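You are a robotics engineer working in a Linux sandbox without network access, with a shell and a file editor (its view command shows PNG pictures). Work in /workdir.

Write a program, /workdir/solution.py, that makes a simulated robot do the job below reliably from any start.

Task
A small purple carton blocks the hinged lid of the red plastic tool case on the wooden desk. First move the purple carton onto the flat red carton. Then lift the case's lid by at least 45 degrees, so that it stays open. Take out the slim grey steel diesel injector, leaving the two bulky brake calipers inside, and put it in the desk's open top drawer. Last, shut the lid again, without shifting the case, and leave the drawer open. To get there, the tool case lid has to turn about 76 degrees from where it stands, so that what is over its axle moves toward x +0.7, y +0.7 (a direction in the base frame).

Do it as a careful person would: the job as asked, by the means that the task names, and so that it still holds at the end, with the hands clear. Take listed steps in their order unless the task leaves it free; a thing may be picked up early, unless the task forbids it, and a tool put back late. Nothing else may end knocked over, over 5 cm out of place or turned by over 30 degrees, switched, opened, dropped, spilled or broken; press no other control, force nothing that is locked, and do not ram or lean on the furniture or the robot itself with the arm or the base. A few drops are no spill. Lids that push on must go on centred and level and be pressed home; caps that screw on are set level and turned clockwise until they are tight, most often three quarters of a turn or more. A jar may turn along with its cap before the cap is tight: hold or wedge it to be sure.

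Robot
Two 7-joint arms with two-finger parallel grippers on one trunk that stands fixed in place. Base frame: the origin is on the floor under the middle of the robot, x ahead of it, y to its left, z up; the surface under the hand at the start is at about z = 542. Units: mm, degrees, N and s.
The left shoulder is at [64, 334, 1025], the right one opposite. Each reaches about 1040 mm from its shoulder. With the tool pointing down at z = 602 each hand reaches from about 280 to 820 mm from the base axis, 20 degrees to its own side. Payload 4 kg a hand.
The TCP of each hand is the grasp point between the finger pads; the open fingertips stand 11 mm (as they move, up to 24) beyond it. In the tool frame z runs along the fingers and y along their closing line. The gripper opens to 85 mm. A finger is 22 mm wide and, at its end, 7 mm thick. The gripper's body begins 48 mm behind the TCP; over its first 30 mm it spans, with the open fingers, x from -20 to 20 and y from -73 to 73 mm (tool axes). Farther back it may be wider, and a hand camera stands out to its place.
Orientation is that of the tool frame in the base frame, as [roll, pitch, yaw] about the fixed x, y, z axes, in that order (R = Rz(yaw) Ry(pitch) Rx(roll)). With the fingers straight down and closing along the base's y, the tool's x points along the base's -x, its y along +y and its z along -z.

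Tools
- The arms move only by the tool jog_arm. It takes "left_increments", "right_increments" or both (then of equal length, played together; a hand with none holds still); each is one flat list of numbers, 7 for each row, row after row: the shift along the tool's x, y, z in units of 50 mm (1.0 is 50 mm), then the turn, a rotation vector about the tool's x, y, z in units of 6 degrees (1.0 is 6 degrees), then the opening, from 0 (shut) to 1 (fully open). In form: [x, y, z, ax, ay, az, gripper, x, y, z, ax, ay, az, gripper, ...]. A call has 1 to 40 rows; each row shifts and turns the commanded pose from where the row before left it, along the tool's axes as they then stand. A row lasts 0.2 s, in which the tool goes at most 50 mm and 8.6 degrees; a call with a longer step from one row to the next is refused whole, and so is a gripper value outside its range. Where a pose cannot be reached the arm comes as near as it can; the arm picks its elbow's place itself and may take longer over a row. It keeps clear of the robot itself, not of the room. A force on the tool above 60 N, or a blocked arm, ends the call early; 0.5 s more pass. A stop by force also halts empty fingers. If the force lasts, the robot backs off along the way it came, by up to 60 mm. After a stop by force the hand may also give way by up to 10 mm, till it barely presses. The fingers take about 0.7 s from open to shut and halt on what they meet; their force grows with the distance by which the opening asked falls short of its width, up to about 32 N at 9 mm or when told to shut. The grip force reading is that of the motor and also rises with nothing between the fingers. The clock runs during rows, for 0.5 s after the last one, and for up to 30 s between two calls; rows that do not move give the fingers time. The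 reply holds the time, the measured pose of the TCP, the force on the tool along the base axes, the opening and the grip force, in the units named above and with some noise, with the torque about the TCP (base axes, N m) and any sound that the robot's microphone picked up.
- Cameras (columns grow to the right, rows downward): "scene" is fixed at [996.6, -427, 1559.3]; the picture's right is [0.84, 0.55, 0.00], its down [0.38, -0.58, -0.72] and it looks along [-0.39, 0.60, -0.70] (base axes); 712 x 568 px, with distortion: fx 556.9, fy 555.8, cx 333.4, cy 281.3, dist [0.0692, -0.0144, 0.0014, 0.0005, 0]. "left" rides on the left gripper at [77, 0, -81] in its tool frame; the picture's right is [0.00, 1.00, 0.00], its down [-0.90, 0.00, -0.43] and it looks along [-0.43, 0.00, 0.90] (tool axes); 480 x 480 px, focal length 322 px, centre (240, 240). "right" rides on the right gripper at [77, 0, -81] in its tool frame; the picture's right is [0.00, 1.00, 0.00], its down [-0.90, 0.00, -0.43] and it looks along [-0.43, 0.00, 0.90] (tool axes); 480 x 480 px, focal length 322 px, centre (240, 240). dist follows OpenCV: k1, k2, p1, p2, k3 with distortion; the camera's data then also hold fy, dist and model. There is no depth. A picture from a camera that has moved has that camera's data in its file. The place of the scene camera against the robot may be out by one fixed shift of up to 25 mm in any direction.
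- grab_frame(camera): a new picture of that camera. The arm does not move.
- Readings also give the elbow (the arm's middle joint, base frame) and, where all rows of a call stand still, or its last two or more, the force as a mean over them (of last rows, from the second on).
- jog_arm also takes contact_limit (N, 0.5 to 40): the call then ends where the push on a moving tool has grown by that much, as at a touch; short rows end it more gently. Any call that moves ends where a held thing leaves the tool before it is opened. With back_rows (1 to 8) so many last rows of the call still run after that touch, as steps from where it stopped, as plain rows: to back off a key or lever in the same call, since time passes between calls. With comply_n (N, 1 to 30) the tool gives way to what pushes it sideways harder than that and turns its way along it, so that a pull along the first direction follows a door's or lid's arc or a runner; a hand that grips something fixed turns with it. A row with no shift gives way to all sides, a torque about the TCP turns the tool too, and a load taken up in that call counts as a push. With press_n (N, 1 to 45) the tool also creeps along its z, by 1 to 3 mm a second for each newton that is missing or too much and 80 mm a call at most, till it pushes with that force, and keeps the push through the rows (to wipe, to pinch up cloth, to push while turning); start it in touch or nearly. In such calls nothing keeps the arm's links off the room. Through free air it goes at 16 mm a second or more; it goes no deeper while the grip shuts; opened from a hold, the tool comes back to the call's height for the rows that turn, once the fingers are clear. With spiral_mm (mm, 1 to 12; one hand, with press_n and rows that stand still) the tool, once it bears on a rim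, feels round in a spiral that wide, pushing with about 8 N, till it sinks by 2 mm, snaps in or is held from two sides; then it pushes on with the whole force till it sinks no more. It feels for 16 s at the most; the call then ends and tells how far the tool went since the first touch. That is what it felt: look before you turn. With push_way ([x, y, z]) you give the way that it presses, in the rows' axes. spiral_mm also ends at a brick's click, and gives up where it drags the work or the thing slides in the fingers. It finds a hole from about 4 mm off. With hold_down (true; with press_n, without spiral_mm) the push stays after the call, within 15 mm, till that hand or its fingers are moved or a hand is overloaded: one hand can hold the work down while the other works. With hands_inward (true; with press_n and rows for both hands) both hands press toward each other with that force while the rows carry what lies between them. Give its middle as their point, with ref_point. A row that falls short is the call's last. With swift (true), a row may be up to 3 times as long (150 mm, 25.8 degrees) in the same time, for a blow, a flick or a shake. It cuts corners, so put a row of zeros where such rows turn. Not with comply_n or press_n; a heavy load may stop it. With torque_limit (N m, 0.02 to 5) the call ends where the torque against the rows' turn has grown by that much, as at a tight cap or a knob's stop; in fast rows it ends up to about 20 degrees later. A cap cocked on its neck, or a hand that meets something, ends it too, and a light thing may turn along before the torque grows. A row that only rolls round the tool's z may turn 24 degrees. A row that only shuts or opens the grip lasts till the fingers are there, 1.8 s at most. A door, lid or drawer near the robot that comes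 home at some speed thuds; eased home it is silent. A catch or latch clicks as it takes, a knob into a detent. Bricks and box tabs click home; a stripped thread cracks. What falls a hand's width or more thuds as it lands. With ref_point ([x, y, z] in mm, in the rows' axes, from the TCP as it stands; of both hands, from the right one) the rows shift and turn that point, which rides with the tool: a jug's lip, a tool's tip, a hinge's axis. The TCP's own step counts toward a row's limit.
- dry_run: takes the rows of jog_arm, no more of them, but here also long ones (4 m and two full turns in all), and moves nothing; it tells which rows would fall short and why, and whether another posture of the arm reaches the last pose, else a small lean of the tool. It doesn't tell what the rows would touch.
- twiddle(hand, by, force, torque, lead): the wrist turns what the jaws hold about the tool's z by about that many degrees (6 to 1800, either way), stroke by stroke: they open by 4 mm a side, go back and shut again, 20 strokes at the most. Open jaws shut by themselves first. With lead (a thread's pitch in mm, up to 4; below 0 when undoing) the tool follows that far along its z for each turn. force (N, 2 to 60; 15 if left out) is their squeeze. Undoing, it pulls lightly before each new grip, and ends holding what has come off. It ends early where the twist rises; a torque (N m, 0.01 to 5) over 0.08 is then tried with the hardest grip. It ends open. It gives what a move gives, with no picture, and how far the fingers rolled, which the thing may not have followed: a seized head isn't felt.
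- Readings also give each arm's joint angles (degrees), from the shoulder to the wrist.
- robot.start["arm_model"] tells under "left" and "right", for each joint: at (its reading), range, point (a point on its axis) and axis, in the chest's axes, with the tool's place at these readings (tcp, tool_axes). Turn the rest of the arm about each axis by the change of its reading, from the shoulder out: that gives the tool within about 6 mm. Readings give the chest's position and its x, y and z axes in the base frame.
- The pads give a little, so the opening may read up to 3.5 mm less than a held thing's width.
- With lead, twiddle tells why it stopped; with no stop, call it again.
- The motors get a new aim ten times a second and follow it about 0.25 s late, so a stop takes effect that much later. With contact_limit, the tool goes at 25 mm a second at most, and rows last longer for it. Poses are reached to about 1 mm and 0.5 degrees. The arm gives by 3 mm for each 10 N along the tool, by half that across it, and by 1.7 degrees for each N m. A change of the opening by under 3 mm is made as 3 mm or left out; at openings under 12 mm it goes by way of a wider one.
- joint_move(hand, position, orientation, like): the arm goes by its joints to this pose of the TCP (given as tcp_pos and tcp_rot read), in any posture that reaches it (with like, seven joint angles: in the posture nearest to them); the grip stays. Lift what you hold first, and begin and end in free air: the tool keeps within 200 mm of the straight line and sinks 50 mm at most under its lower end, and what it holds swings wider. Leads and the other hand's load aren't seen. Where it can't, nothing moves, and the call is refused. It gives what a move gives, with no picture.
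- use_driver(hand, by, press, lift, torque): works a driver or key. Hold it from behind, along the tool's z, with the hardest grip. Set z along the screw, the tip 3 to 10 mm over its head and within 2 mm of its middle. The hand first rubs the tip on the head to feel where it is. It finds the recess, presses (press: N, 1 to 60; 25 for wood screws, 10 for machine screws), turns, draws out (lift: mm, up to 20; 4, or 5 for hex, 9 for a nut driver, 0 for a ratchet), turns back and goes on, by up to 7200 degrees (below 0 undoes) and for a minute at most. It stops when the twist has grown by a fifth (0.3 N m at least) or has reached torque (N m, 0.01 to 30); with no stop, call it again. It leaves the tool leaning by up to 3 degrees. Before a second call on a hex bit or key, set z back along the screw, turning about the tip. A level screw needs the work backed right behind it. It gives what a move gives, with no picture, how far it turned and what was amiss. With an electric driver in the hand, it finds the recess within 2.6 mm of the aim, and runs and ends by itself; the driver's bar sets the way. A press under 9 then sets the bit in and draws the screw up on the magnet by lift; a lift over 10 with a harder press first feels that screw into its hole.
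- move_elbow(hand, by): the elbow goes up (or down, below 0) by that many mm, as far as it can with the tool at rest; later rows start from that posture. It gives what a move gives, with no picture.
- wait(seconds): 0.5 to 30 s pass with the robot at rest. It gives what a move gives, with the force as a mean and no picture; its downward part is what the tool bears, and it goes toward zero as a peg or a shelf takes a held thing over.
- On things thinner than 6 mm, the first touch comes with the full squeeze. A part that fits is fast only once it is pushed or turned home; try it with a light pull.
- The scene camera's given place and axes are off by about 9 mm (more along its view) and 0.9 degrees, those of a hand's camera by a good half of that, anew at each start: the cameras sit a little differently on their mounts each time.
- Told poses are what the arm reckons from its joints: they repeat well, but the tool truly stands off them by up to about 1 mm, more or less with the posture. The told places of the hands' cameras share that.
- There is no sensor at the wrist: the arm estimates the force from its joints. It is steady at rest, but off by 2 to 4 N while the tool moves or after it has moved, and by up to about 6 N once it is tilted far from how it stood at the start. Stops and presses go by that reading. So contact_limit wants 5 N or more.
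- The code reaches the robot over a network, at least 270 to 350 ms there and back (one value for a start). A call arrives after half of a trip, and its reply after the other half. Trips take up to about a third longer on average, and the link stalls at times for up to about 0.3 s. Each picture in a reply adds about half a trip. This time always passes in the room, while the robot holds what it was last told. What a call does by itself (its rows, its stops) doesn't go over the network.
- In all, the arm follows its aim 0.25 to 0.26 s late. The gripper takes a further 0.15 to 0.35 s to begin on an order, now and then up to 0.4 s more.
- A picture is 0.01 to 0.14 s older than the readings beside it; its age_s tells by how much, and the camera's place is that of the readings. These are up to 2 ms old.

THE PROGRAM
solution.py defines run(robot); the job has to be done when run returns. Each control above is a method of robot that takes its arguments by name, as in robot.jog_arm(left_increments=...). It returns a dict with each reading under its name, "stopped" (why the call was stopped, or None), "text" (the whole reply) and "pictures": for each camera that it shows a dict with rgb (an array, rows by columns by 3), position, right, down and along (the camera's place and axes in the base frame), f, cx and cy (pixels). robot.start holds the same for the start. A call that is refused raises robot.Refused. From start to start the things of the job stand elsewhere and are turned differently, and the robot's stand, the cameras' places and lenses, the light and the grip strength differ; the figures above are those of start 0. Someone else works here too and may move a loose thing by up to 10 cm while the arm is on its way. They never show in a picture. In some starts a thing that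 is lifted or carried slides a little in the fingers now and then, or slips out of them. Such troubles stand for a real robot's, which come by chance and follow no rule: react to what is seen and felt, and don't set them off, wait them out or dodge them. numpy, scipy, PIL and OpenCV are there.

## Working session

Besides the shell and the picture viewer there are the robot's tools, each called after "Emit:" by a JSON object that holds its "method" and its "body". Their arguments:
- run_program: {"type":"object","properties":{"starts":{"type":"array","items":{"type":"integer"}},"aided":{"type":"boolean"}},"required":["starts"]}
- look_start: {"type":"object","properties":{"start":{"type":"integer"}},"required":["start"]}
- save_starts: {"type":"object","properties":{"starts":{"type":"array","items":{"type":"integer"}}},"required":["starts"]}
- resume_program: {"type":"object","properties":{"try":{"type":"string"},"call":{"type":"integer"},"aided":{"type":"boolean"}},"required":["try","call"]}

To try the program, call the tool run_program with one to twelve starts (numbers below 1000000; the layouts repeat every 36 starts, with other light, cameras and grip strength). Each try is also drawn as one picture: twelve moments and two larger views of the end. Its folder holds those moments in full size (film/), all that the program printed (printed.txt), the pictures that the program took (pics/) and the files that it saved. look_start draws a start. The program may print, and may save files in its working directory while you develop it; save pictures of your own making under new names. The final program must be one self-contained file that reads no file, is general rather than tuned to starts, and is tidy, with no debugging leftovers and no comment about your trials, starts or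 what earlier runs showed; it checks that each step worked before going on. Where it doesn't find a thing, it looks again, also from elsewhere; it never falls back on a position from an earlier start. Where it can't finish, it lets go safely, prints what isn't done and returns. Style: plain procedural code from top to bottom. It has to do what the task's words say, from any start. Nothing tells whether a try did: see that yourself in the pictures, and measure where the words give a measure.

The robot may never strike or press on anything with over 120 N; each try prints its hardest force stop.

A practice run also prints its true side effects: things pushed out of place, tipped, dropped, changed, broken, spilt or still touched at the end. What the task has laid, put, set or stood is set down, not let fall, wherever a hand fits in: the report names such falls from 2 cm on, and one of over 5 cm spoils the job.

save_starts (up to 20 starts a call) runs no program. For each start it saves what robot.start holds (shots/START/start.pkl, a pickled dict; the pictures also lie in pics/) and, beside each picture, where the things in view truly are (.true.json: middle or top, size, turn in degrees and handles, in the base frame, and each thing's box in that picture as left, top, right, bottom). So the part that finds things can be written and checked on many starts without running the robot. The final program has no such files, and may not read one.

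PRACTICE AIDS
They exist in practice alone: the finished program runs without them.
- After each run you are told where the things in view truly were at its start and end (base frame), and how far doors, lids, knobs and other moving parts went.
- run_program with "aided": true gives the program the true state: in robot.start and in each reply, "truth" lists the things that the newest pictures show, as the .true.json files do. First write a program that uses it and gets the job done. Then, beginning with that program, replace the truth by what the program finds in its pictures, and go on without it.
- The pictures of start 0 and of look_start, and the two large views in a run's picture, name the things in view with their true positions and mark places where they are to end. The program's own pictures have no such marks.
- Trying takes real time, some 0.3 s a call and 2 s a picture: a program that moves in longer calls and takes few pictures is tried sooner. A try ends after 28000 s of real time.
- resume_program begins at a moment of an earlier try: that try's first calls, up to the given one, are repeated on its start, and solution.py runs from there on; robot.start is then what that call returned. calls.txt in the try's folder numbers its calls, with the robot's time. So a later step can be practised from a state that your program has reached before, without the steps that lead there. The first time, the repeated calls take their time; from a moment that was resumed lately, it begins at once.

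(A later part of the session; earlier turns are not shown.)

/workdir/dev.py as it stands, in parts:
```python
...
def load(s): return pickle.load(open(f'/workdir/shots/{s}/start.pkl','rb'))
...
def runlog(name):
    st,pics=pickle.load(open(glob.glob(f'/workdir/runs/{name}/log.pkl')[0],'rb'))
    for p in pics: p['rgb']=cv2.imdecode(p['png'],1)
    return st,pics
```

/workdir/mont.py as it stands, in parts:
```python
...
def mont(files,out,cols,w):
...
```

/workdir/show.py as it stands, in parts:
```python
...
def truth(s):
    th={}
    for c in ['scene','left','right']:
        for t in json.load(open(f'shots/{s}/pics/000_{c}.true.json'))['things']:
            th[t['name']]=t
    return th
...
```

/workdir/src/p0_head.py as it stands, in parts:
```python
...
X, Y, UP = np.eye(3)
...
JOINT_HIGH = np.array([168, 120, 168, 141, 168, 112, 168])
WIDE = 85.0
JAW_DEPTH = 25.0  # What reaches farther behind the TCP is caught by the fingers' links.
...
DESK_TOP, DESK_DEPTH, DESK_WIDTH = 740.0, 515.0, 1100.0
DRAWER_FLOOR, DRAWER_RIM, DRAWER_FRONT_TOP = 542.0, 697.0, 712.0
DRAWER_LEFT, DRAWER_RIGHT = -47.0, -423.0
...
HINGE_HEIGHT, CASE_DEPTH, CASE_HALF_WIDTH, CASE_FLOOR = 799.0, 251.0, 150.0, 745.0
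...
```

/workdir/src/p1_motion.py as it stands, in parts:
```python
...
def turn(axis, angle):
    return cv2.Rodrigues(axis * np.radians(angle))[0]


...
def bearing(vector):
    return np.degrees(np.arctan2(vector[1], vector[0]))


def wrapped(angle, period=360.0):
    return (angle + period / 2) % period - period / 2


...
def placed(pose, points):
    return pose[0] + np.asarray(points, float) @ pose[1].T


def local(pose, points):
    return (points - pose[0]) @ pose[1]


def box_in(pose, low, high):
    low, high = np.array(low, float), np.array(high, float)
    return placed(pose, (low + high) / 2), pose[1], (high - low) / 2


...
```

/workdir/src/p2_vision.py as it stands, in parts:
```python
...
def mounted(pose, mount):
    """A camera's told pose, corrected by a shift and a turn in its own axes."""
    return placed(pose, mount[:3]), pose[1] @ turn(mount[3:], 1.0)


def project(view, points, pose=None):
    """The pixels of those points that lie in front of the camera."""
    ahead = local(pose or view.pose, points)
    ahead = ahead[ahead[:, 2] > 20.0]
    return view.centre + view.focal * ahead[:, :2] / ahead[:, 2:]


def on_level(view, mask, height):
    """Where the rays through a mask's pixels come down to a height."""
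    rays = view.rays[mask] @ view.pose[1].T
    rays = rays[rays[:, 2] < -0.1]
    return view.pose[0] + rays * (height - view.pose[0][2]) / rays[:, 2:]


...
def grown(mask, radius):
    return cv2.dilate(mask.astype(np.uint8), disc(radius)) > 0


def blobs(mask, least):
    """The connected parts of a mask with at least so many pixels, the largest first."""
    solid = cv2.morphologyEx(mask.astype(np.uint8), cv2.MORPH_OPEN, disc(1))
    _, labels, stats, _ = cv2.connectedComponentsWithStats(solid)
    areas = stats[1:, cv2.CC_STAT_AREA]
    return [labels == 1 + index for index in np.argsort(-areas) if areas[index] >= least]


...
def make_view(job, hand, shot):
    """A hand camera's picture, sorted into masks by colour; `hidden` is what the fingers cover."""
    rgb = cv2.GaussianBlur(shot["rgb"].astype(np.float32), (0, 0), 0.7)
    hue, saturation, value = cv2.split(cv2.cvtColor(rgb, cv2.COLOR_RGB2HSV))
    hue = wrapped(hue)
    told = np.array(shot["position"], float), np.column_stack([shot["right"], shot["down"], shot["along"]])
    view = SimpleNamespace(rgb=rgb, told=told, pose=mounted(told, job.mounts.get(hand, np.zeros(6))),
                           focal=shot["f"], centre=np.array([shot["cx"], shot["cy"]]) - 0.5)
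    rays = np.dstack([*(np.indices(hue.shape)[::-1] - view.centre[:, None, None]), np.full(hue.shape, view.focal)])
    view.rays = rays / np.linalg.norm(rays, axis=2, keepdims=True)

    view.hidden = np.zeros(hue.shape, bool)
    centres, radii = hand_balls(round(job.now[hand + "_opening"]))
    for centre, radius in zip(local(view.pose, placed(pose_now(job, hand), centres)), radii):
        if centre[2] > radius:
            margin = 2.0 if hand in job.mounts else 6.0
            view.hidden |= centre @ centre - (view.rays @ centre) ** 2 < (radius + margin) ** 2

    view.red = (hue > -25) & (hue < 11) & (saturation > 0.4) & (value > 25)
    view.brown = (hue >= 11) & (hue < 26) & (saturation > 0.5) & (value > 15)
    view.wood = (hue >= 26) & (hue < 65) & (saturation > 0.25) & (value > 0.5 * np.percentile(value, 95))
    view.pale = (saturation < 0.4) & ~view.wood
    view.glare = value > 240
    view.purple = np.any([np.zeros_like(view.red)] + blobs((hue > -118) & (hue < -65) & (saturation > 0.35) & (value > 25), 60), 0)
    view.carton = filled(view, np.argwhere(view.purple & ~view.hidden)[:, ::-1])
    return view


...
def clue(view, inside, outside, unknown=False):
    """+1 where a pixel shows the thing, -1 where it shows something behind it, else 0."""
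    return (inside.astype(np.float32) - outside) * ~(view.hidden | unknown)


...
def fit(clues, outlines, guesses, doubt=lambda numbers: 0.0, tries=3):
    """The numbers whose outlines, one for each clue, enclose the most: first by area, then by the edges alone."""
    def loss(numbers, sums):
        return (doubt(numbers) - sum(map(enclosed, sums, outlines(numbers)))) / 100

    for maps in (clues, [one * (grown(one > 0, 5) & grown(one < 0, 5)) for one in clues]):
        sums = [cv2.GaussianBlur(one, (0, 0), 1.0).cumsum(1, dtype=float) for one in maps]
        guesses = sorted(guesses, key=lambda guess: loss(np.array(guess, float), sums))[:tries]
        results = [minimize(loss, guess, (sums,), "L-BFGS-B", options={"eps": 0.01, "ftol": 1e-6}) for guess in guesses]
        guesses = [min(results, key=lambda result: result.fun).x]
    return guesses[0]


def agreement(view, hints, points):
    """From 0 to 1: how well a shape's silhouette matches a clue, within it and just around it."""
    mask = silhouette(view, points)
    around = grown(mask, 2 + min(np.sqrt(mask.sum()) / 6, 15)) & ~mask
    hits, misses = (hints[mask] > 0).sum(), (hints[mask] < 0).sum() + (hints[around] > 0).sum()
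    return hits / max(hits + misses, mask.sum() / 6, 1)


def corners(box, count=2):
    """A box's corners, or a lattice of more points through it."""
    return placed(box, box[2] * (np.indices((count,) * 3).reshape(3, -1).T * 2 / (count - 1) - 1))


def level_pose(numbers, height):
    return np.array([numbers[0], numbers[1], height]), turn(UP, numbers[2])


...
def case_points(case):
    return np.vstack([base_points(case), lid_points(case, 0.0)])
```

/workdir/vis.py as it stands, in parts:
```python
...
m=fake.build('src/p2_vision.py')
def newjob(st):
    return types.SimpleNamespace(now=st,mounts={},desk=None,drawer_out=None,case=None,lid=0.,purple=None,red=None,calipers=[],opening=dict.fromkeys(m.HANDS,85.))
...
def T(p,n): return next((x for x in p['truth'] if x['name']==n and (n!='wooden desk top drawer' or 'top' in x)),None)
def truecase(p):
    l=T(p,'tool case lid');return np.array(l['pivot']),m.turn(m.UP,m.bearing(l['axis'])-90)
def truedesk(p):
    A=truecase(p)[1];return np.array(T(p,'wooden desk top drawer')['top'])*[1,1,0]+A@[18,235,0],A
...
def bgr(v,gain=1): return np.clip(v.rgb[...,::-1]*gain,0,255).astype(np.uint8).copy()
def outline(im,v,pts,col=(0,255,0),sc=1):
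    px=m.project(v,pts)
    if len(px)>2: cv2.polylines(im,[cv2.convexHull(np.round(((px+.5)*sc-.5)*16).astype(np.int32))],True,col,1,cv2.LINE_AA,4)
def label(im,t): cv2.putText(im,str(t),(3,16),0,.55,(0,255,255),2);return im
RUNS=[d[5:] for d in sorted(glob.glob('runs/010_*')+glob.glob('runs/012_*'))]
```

View /tmp/m.png

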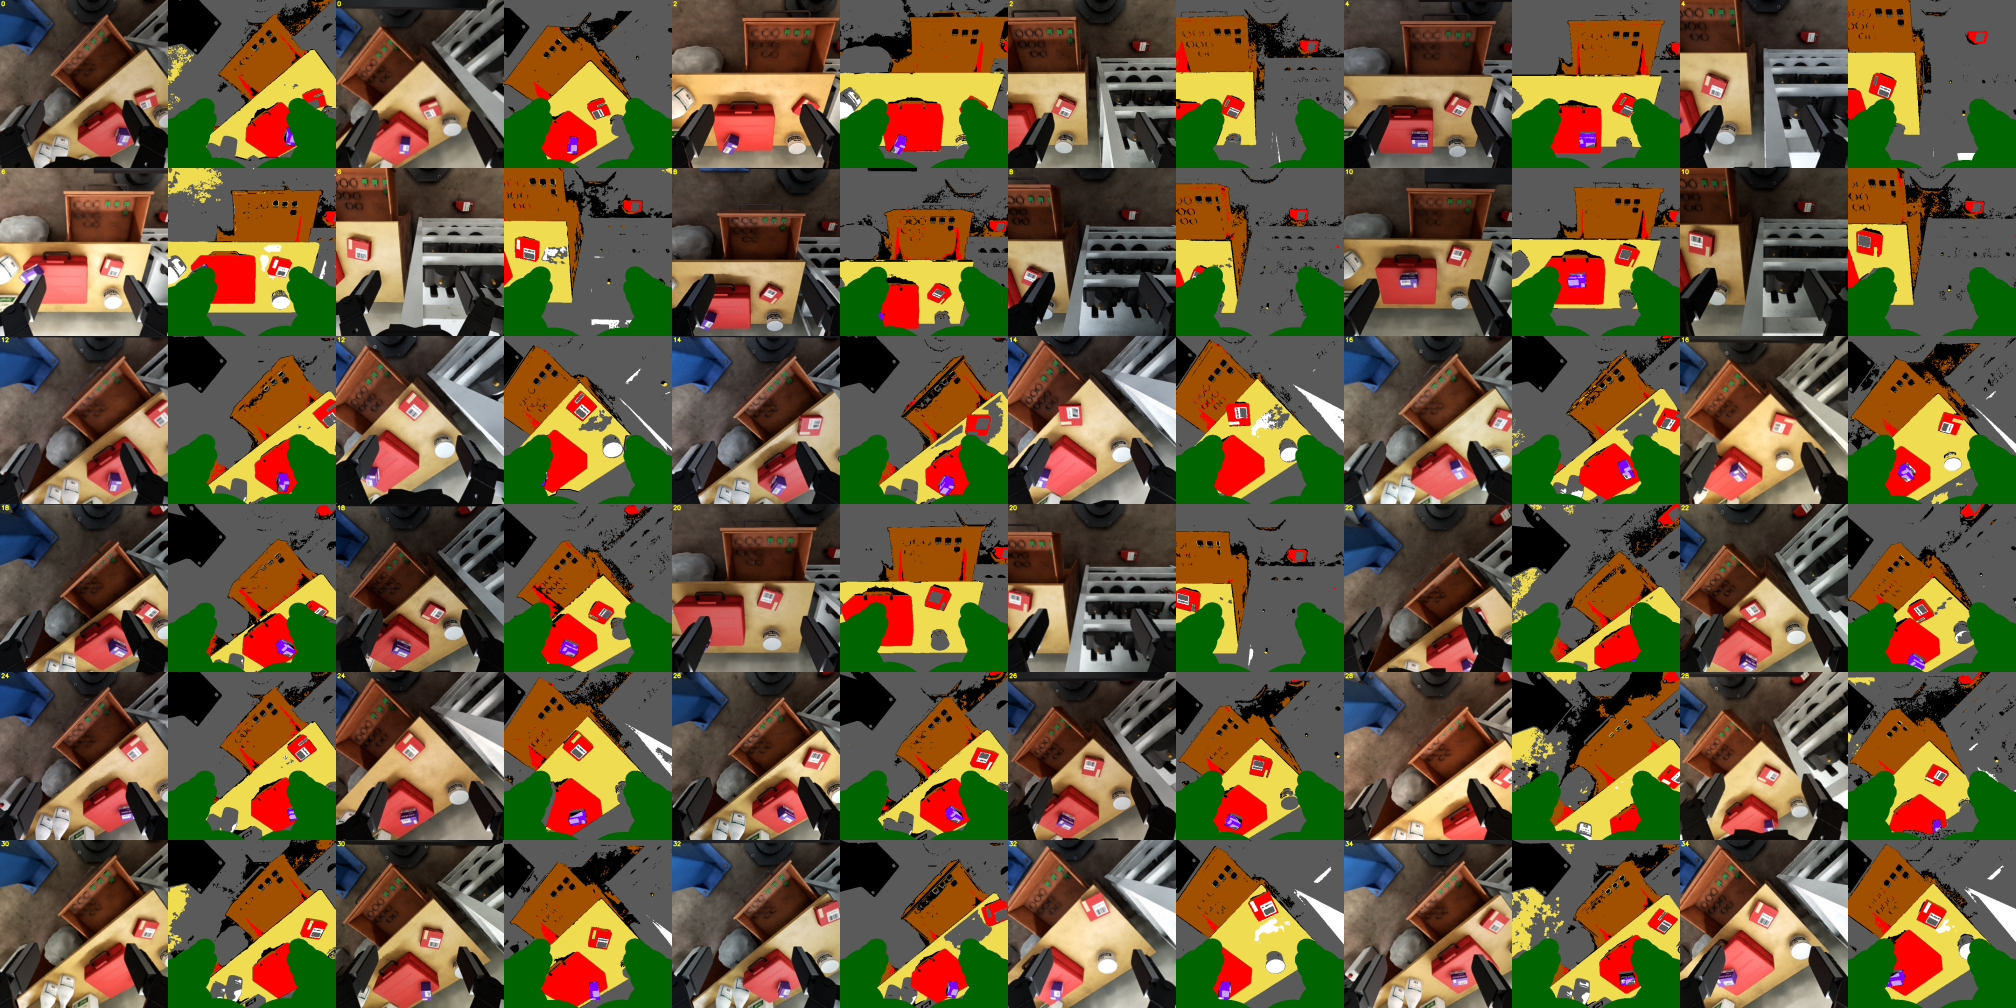

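```bash
cd /workdir && sed -i 's/margin = 2.0 if hand in job.mounts else 6.0/margin = 1.5 if hand in job.mounts else 5.0/' src/p2_vision.py && cat >> src/p2_vision.py <<'E'
# ---------------------------------------------------------------- seeing the desk and the case

def desk_points(desk):
    return corners(box_in(desk, (0, -DESK_WIDTH, DESK_TOP - DESK_THICKNESS), (DESK_DEPTH, 0, DESK_TOP)), 7)


def drawer_points(desk, out):
    return corners(box_in(desk, (-out - 20, DRAWER_RIGHT - 15, DRAWER_FLOOR - 10), (0, DRAWER_LEFT + 15, DRAWER_FRONT_TOP)))


def see_desk(job, views):
    """Fit the desk's top and the open drawer to the views. True if they match."""
    def outlines(numbers):
        desk = level_pose(numbers, 0.0)
        return [project(view, points) for points in (desk_points(desk), drawer_points(desk, numbers[3])) for view in views]

    tops = [clue(view, view.wood, ~view.wood, view.red | view.carton | view.glare) for view in views]
    drawers = [clue(view, view.brown, view.pale) / 4 for view in views]
    guesses = []
    for view, yaw in product(views, range(-90, 91, 15)):
        for blob in blobs(view.wood, 1000)[:2]:
            spread = on_level(view, blob, DESK_TOP) @ turn(UP, yaw)
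            corner = turn(UP, yaw) @ (spread[:, 0].min(), spread[:, 1].max(), 0)
            guesses.append((corner[0], corner[1], yaw, DESK_DEPTH / 2))
    if not guesses:
        return False
    numbers = fit(tops + drawers, outlines, guesses)
    desk = level_pose(numbers, 0.0)
    if (max(agreement(view, top, desk_points(desk)) for view, top in zip(views, tops)) < 0.6
            or max(agreement(view, one, drawer_points(desk, numbers[3])) for view, one in zip(views, drawers)) < 0.6):
        return False
    job.desk, job.drawer_out = desk, numbers[3]
    return True


def case_clue(view):
    return clue(view, view.red, ~view.red, grown(view.carton, 3))


def see_case(job, views):
    """Find the shut case on the desk. True if it matches a view."""
    def outlines(numbers):
        return [project(view, case_points(level_pose(numbers, HINGE_HEIGHT))) for view in views]

    clues, yaw = [case_clue(view) for view in views], bearing(job.desk[1][:, 0])
    guesses = [(*placed(job.desk, (x, y, 0))[:2], yaw) for x, y in product(range(250, 520, 40), range(-950, -140, 40))]
    case = level_pose(fit(clues, outlines, guesses, lambda numbers: 5 * (numbers[2] - yaw) ** 2), HINGE_HEIGHT)
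    if max(agreement(view, one, case_points(case)) for view, one in zip(views, clues)) < 0.7:
        return False
    job.case = case
    return True


E
sed -i 's/^DESK_TOP, DESK_DEPTH, DESK_WIDTH = .*/DESK_TOP, DESK_THICKNESS, DESK_DEPTH, DESK_WIDTH = 740.0, 25.0, 515.0, 1100.0/' src/p0_head.py
cat > t_survey.py <<'E'
from vis import *
ims=[];E=[]
S=[(s,load(s),{'truth':list(truth(s).values())}) for s in sorted(map(int,__import__('os').listdir('shots')))]+[(r,)+(runlog(r)[0],)*2 for r in RUNS[2:]]
for s,st,tr in S:
    job=newjob(st);t=time.time()
    vs=[m.make_view(job,h,st['pictures'][h]) for h in m.HANDS]
    a=m.see_desk(job,vs);b=a and m.see_case(job,vs)
    if not b: print(s,'FAIL',a,b);continue
    D,C=truedesk(tr),truecase(tr)
    e=np.r_[m.local(D,job.desk[0])[:2],m.wrapped(m.bearing(job.desk[1][:,0])-m.bearing(D[1][:,0])),job.drawer_out,m.local(C,job.case[0])[:2],m.wrapped(m.bearing(job.case[1][:,0])-m.bearing(D[1][:,0]))];E.append(e)
    ag=[max(m.agreement(v,m.clue(v,v.wood,~v.wood,v.red|v.carton|v.glare),m.desk_points(job.desk)) for v in vs),max(m.agreement(v,m.clue(v,v.brown,v.pale),m.drawer_points(job.desk,job.drawer_out)) for v in vs),max(m.agreement(v,m.case_clue(v),m.case_points(job.case)) for v in vs)]
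    print(s,e.round(1),np.round(ag,2),'%.1fs'%(time.time()-t))
    for v in vs:
        im=label(bgr(v),s);outline(im,v,m.desk_points(job.desk));outline(im,v,m.drawer_points(job.desk,job.drawer_out),(255,255,0));outline(im,v,m.case_points(job.case));ims.append(im)
print(np.mean(E,0).round(1),np.std(E,0).round(1))
mont(ims[:20],'/tmp/m.png',5,400)
E
sed -i '2a np.set_printoptions(suppress=True,linewidth=200)' vis.py
export OMP_NUM_THREADS=1; time python3 t_survey.py
```

```text
0 [ -5.9   0.1  -0.2 222.   -6.2   2.8  -0.5] [0.82 0.93 0.96] 0.7s
1 [ -3.5  -6.6   0.1 223.4  -3.2   1.   -0.2] [0.77 0.94 0.96] 0.7s
2 [ -5.3   7.3  -0.2 257.4   3.7  -0.2  -0.6] [0.83 0.83 0.97] 0.8s
3 [ -2.7   0.   -0.  221.6  -0.5   3.6   1.5] [0.79 0.94 0.96] 0.7s
4 [ -3.    0.9   0.5 253.6   2.8   5.   -0.1] [0.85 0.94 0.96] 0.6s
5 [ -2.  -13.1   0.1 213.9   8.6 -10.2  -0.2] [0.85 0.92 0.96] 0.6s
6 [ -4.4   9.7   0.4 257.1   6.3  -1.7  -0.1] [0.84 0.93 0.96] 0.7s
7 [  2.3  -2.4   0.1 218.   10.5   5.    0.7] [0.83 0.93 0.95] 0.7s
8 [ -9.8  -3.9   1.7 255.7   8.5  -1.7  -0.2] [0.84 0.82 0.97] 0.6s
9 [  2.5  -7.3  -0.1 215.5   3.6  -3.2  -0.3] [0.8  0.94 0.96] 0.6s
10 [ -2.2  -8.9   0.7 241.7   9.8  -9.4  -0.4] [0.78 0.94 0.96] 0.8s
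11 [ -3.5   2.6  -0.2 212.6  -4.8   7.2  -0.1] [0.66 0.94 0.92] 0.7s
12 [-10.9  -7.3  -0.1 219.2  -9.5   0.3  -0.5] [0.77 0.95 0.95] 0.6s
13 [  2.6   6.8  -0.5 221.    3.3   1.8  -0.9] [0.84 0.94 0.98] 0.7s
14 [ -7.   -5.3  -0.1 214.7  -4.9   0.2  -0.1] [0.8  0.94 0.98] 0.8s
15 [  3.8  -2.5  -0.2 226.6  -6.6   3.6   0.5] [0.77 0.95 0.9 ] 0.6s
16 [ -8.1 -10.5  -0.  222.5  -2.2 -11.3   0.3] [0.82 0.95 0.96] 0.9s
17 [  1.9  -0.1  -0.3 218.4   6.2  -7.8  -0.7] [0.81 0.95 0.95] 0.7s
18 [ -5.1  -2.9  -0.4 214.8  -5.2  -0.4  -0.9] [0.78 0.93 0.94] 0.5s
19 [  6.2  -4.7  -0.1 221.5   7.5   1.5  -0.7] [0.84 0.96 0.92] 0.7s
20 [ -0.8  -8.3   0.3 234.3   8.5  -0.9   0.5] [0.86 0.9  0.94] 1.0s
21 [ -0.   -8.4   0.  217.5  -0.1   2.5   1.1] [0.75 0.96 0.87] 0.7s
22 [  1.2  -9.5  -0.4 219.8   9.  -10.1  -0.3] [0.82 0.93 0.95] 0.7s
23 [  2.5  -5.4  -0.1 224.   -6.    4.3   0.6] [0.83 0.95 0.94] 0.7s
24 [  1.2   0.5  -0.3 214.1   7.9   1.4  -0.7] [0.79 0.92 0.91] 0.7s
25 [  4.3  -3.   -0.3 224.2   0.1   0.    1.1] [0.71 0.95 0.94] 0.8s
26 [ -1.   -4.7  -0.1 212.9   1.    1.3  -1.7] [0.82 0.91 0.93] 0.7s
27 [ -1.9  -5.2   0.2 220.2   7.5  -8.   -1.1] [0.86 0.93 0.97] 0.7s
28 [  0.   -0.1   0.3 218.9  -1.   12.9   1.3] [0.78 0.91 0.85] 0.9s
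29 [ -1.4   8.1  -1.  220.3   5.2   0.2  -0.9] [0.87 0.93 0.94] 0.6s
30 [ -0.6  -7.6  -1.  214.4   0.3  -8.4  -0.6] [0.87 0.93 0.97] 0.7s
31 [-10.4  -4.5   1.1 257.5   2.8   4.    1.1] [0.85 0.94 0.97] 0.8s
32 [  3.   -6.9  -0.4 210.2   2.7  -6.3  -0.6] [0.84 0.93 0.97] 0.6s
33 [ -3.2   0.4  -0.2 216.1   4.5  -5.1   0.1] [0.79 0.96 0.95] 0.7s
34 [  3.5  -3.9  -0.1 214.7  10.   -6.   -0.2] [0.82 0.94 0.97] 0.7s
35 [ -0.6  -6.3  -0.1 218.1   3.4   6.3   0.1] [0.84 0.94 0.91] 0.7s
012_start37 [  3.8 -13.8  -0.7 220.9   7.6 -17.1  -0.4] [0.81 0.96 0.97] 0.6s
012_start40 [ -2.   -1.8   0.3 257.4   2.7  -1.   -0.4] [0.83 0.76 0.93] 0.9s
012_start46 [ -4.3  -3.4   0.1 257.5   2.6  -2.9  -0.3] [0.78 0.94 0.97] 0.7s
012_start47 [  0.2  -8.4   0.2 220.1  -4.5  -3.8  -0.3] [0.68 0.94 0.94] 0.7s
012_start51 [ -4.3   1.2  -0.5 209.3  -7.8  16.1   1.1] [0.82 0.91 0.93] 0.6s
012_start56 [ -4.2  -4.   -0.1 284.6   0.8   2.7   0.4] [0.78 0.86 0.92] 0.7s
012_start57 [ -1.2  -8.4   0.6 223.7  10.   -8.5  -0.1] [0.84 0.93 0.95] 0.6s
012_start58 [  7.6  -3.9   0.1 234.7   1.3  -6.8  -0.2] [0.86 0.92 0.95] 0.7s
012_start59 [  8.7  -3.7  -0.1 221.5  20.2 -12.6  -0.6] [0.9  0.92 0.95] 0.6s
012_start60 [ -3.6   0.6   0.2 221.7   3.3   0.5  -0.2] [0.84 0.95 0.95] 0.5s
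012_start64 [ -5.7 -13.8  -0.5 215.4   5.  -11.6  -0.8] [0.86 0.92 0.97] 0.6s
012_start70 [-11.3  -0.2   0.  224.5 -10.5  -2.7  -0.1] [0.77 0.94 0.95] 0.7s
[ -1.5  -3.6  -0.  226.7   2.4  -1.5  -0.1] [ 4.6  5.3  0.5 16.5  6.1  6.5  0.7]
real	0m35.448s
user	0m34.661s
sys	0m1.444s
```

View /tmp/m.png

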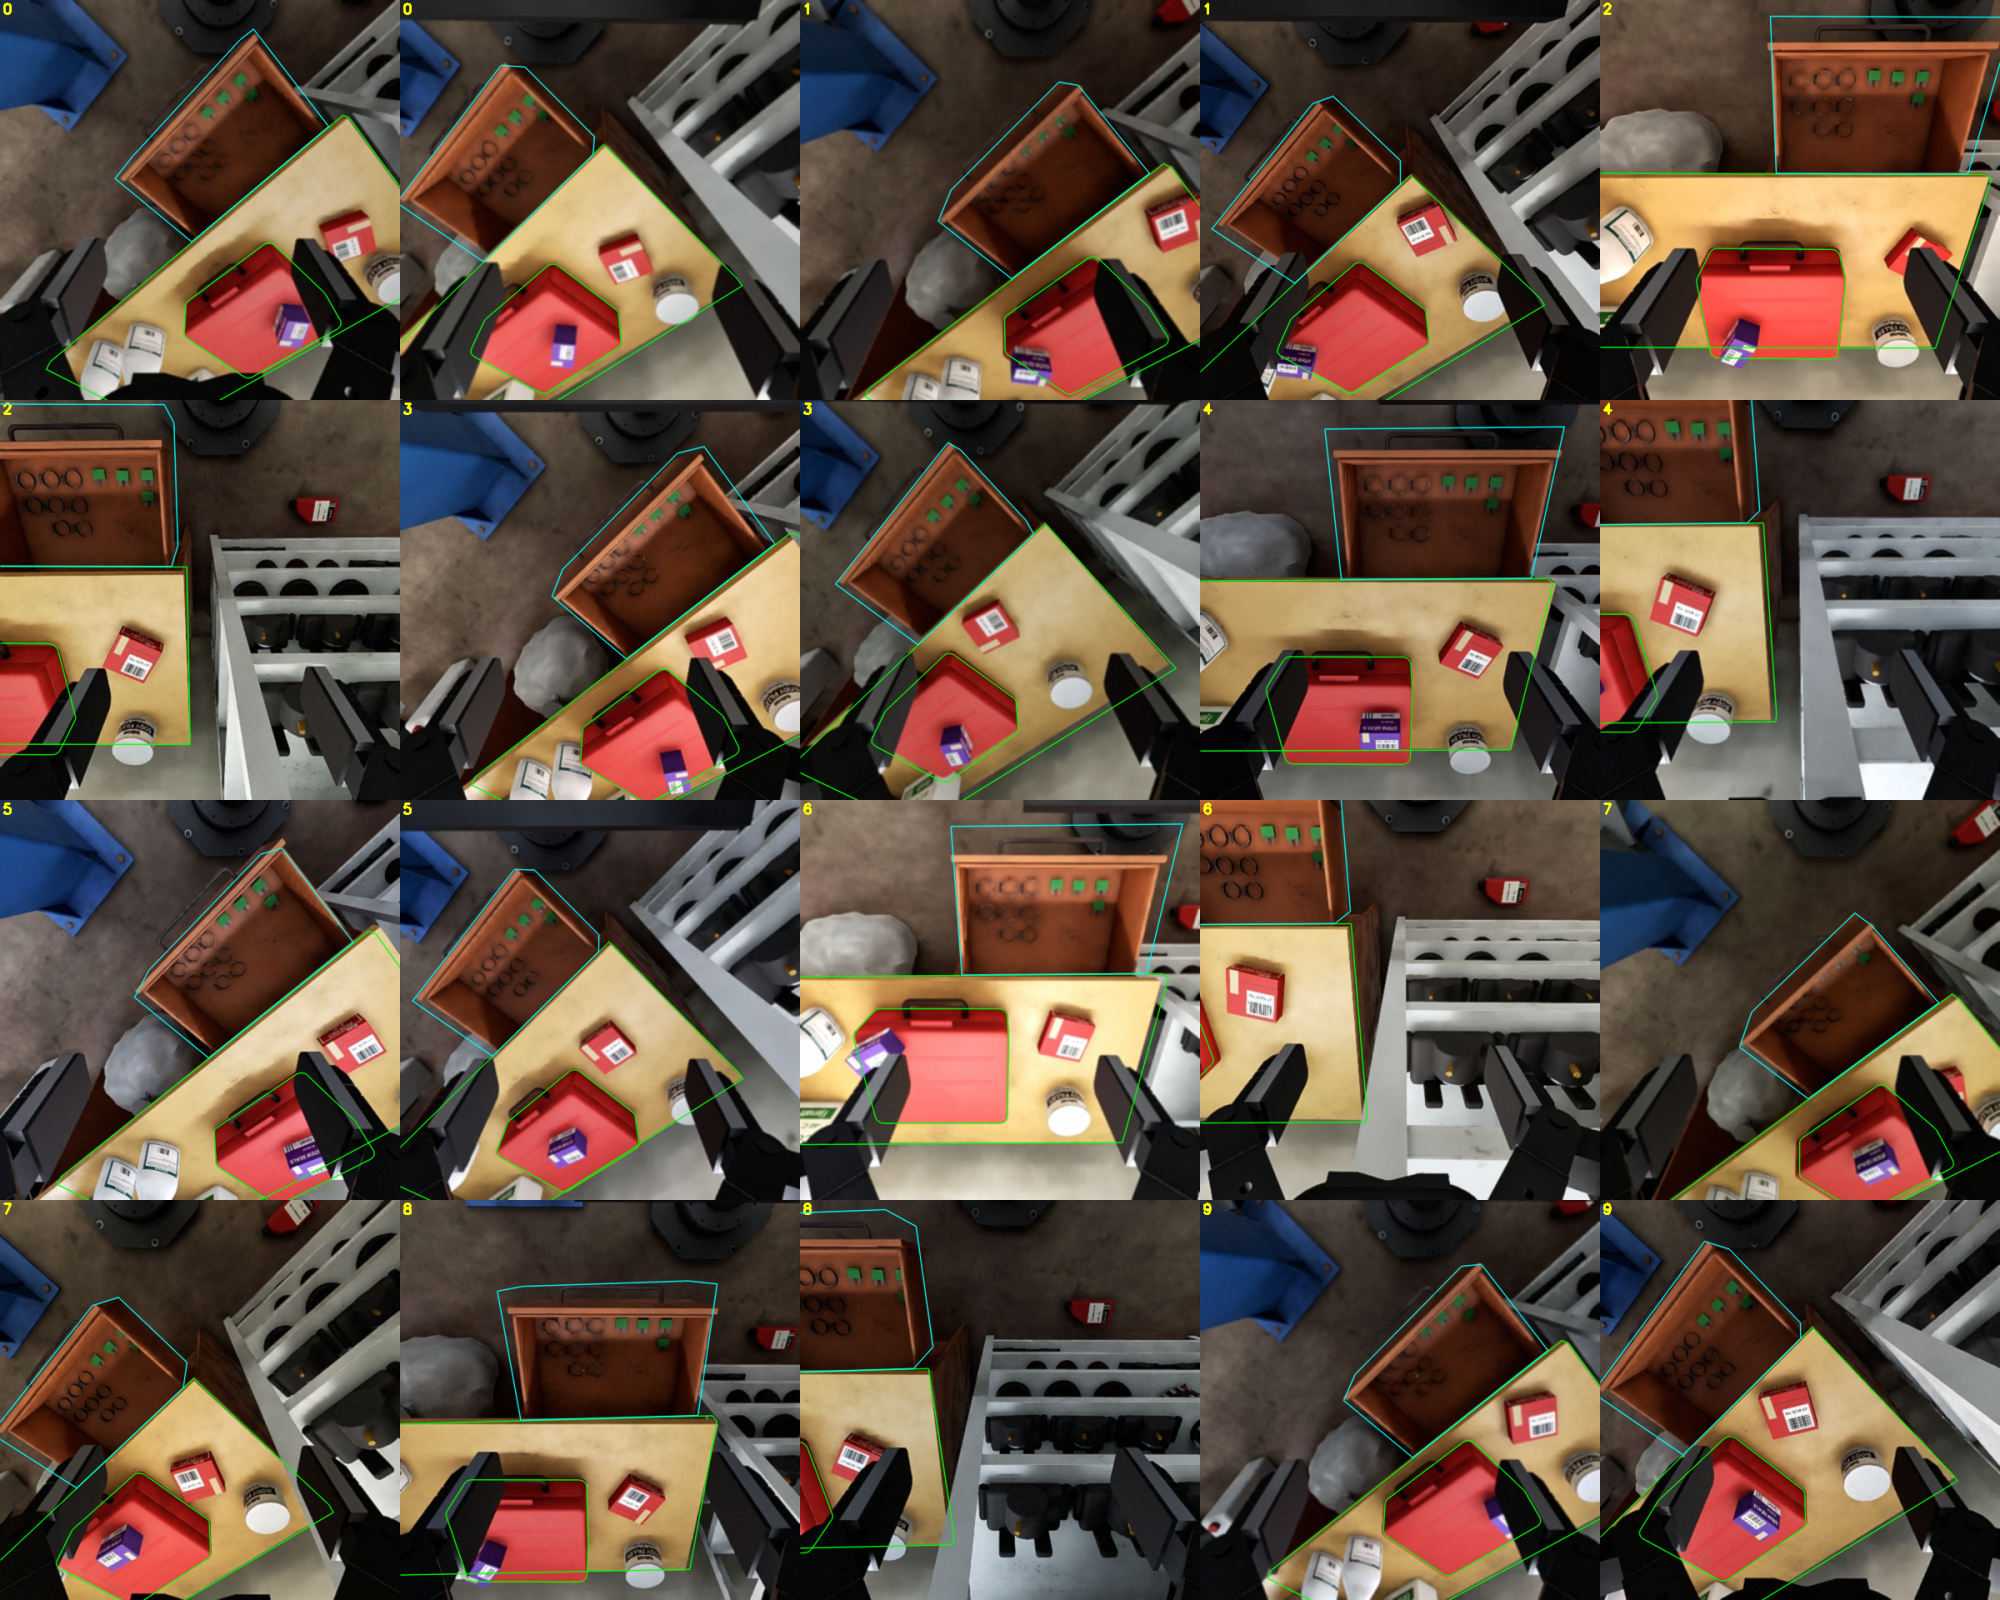

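```bash
cd /workdir && sed -i 's/"ftol": 1e-6/"ftol": 1e-9, "maxiter": 80/; s/view.glare = value > 240/view.glare = view.pale \& (value > 0.9 * np.percentile(value, 95))/' src/p2_vision.py && cat >> src/p2_vision.py <<'E'
def fit_mount(job, hand, views):
    """Fit the camera's mount and the case's place to views of the case. True if they all match."""
    def outlines(numbers):
        points = case_points(level_pose(numbers, HINGE_HEIGHT))
        return [project(view, points, mounted(view.told, numbers[3:] * MOUNT_PLAY)) for view in views]

    clues = [case_clue(view) for view in views]
    guess = np.r_[job.case[0][:2], bearing(job.case[1][:, 0]), np.zeros(6)]
    numbers = fit(clues, outlines, [guess], lambda numbers: 10 * numbers[3:] @ numbers[3:])
    case, mount = level_pose(numbers, HINGE_HEIGHT), numbers[3:] * MOUNT_PLAY
    for view, one in zip(views, clues):
        view.pose = mounted(view.told, mount)
        if agreement(view, one, case_points(case)) < 0.85:
            return False
    job.case, job.mounts[hand] = case, mount
    return True


E
sed -i 's/^WIDE = 85.0/MOUNT_PLAY = np.array([3.0, 3.0, 4.0, 0.35, 0.35, 0.35])  # How far a hand camera may sit off its told pose.\nWIDE = 85.0/' src/p0_head.py
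cat > t_cal.py <<'E'
from vis import *
ims=[];E=[]
for r in RUNS:
    st,pics=runlog(r);job=newjob(st)
    vs=[m.make_view(job,h,st['pictures'][h]) for h in m.HANDS]
    m.see_desk(job,vs);m.see_case(job,vs)
    for h in m.HANDS:
        P=[p for p in pics if 'calibrate' in p['tag'] and p['hand']==h]
        if not P: continue
        t=time.time();vs=[view(job,p) for p in P];ok=m.fit_mount(job,h,vs);C=truecase(P[0])
        e=np.r_[m.local(C,job.case[0])[:2],m.wrapped(m.bearing(job.case[1][:,0])-m.bearing(C[1][:,0]))];E.append(e)
        print(r,h,ok,T(P[0],'tool case lid')['now'],round(job.drawer_out),e.round(1),job.mounts.get(h,np.zeros(6)).round(2),[round(m.agreement(v,m.case_clue(v),m.case_points(job.case)),3) for v in vs],'%.1fs'%(time.time()-t))
        for v in vs:
            im=label(cv2.resize(bgr(v),None,fx=2,fy=2),r);outline(im,v,m.case_points(job.case),sc=2);ims.append(im)
print(np.mean(E,0).round(1),np.std(E,0).round(1))
mont(ims[3:5]+ims[10:12],'/tmp/m.png',2,960)
E
export OMP_NUM_THREADS=1; time python3 t_cal.py | sed 's/np.float64//g'
```

```text
010_start0 right True -0.0 222 [0.7 0.  0.1] [-0.47  3.44 -5.86 -0.25  0.   -0.16] [(0.969), (0.972), (0.966)] 0.5s
010_start5 right True -0.0 212 [0.9 0.1 0. ] [ 2.64 -1.29  8.28 -0.08  0.11  0.31] [(0.974), (0.97), (0.958)] 0.5s
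010_start5 left True -0.0 212 [2.7 0.1 0.2] [ 1.64 -5.23 -3.88  0.37  0.13  0.03] [(0.981), (0.955), (0.959)] 0.4s
012_start37 right True -0.0 221 [-0.5 -3.7 -0.9] [ 1.6   0.08 -3.07  0.35 -0.1  -0.2 ] [(0.967), (0.974), (0.971)] 0.4s
012_start37 left False 75.8 221 [-0.5 -3.7 -0.9] [0. 0. 0. 0. 0. 0.] [(0.613), (0.58), (0.591)] 0.5s
012_start40 right True -0.0 257 [ 2.3 -0.5 -0.3] [-2.15 -1.19 -3.39 -0.04 -0.16 -0.14] [(0.97), (0.974), (0.976)] 0.6s
012_start46 right True -0.0 258 [-1.8  1.3 -0.3] [-1.92 -2.26 -9.92  0.3   0.41 -0.31] [(0.975), (0.974), (0.975)] 0.5s
012_start47 right True -0.0 219 [-1.4  0.1 -0. ] [ 0.08 -7.67  3.38 -0.35 -0.19  0.24] [(0.967), (0.978), (0.974)] 0.5s
012_start47 left True -0.0 219 [ 0.4  0.8 -0.1] [ 1.83 -3.74 -3.32 -0.46  0.39 -0.12] [(0.989), (0.984), (0.985)] 0.3s
012_start51 right True -0.0 211 [ 0.5  0.4 -0. ] [-0.47 -1.28  1.9  -0.74  0.07 -0.17] [(0.963), (0.977), (0.981)] 0.4s
012_start51 left True -0.0 211 [1.2 2.8 0. ] [ -2.49  -2.34 -13.46  -0.66   0.01  -0.02] [(0.986), (0.981), (0.974)] 0.5s
012_start56 right True -0.0 224 [1.3 0.8 0.2] [-1.25 -0.06  1.36 -0.19  0.16 -0.07] [(0.969), (0.966), (0.97)] 0.4s
012_start57 right True -0.0 224 [2.4 0.1 0.1] [-0.07 -2.97  1.94 -0.13 -0.28  0.08] [(0.964), (0.982), (0.98)] 0.6s
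012_start57 left True -0.0 224 [1.3 0.3 0. ] [-2.16 -6.18  3.35 -0.11  0.25 -0.08] [(0.99), (0.979), (0.985)] 0.4s
012_start58 right True -0.0 234 [ 0.1  1.  -0.2] [-1.07 -8.35 -1.15  0.08 -0.3   0.13] [(0.978), (0.971), (0.97)] 0.4s
012_start58 left True -0.0 234 [ 1.7 -2.  -0.2] [-0.88 -1.92  5.38 -0.24  0.11 -0.15] [(0.984), (0.979), (0.985)] 0.5s
012_start59 right True -0.0 221 [ 0.9 -0.3 -0.4] [-0.47 -2.49  3.57 -0.44 -0.28  0.43] [(0.983), (0.976), (0.977)] 0.4s
012_start59 left True -0.0 221 [2.5 0.6 0.3] [-5.56 -3.27  2.44  0.56  0.09 -0.27] [(0.975), (0.967), (0.975)] 0.4s
012_start60 right True -0.0 222 [ 2.3  0.7 -0.1] [ 0.21  1.51 -0.92 -0.13  0.13  0.03] [(0.973), (0.968), (0.98)] 0.3s
012_start60 left True -0.0 222 [ 2.   0.4 -0. ] [-2.   -0.32  3.94 -0.21 -0.07 -0.1 ] [(0.989), (0.977), (0.983)] 0.3s
012_start64 right True -0.0 216 [-0.3 -0.7 -0.3] [ 0.75  1.95  3.56 -0.62 -0.07  0.15] [(0.968), (0.976), (0.979)] 0.5s
012_start64 left True -0.0 216 [ 1.1 -2.2  0.1] [ 0.16 -2.37 -1.21  0.08  0.4   0.04] [(0.981), (0.974), (0.981)] 0.4s
012_start70 right True -0.0 224 [-2.9 -0.3 -0.4] [ 1.06 -2.47 -3.42 -0.    0.64  0.3 ] [(0.961), (0.952), (0.959)] 0.4s
012_start70 left True -0.0 224 [-0.6 -1.  -0.3] [ 0.16  3.45  5.8  -0.57  0.19 -0.12] [(0.977), (0.973), (0.964)] 0.4s
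[ 0.7 -0.2 -0.1] [1.4 1.5 0.3]
real	0m23.784s
user	0m23.641s
sys	0m0.419s
```

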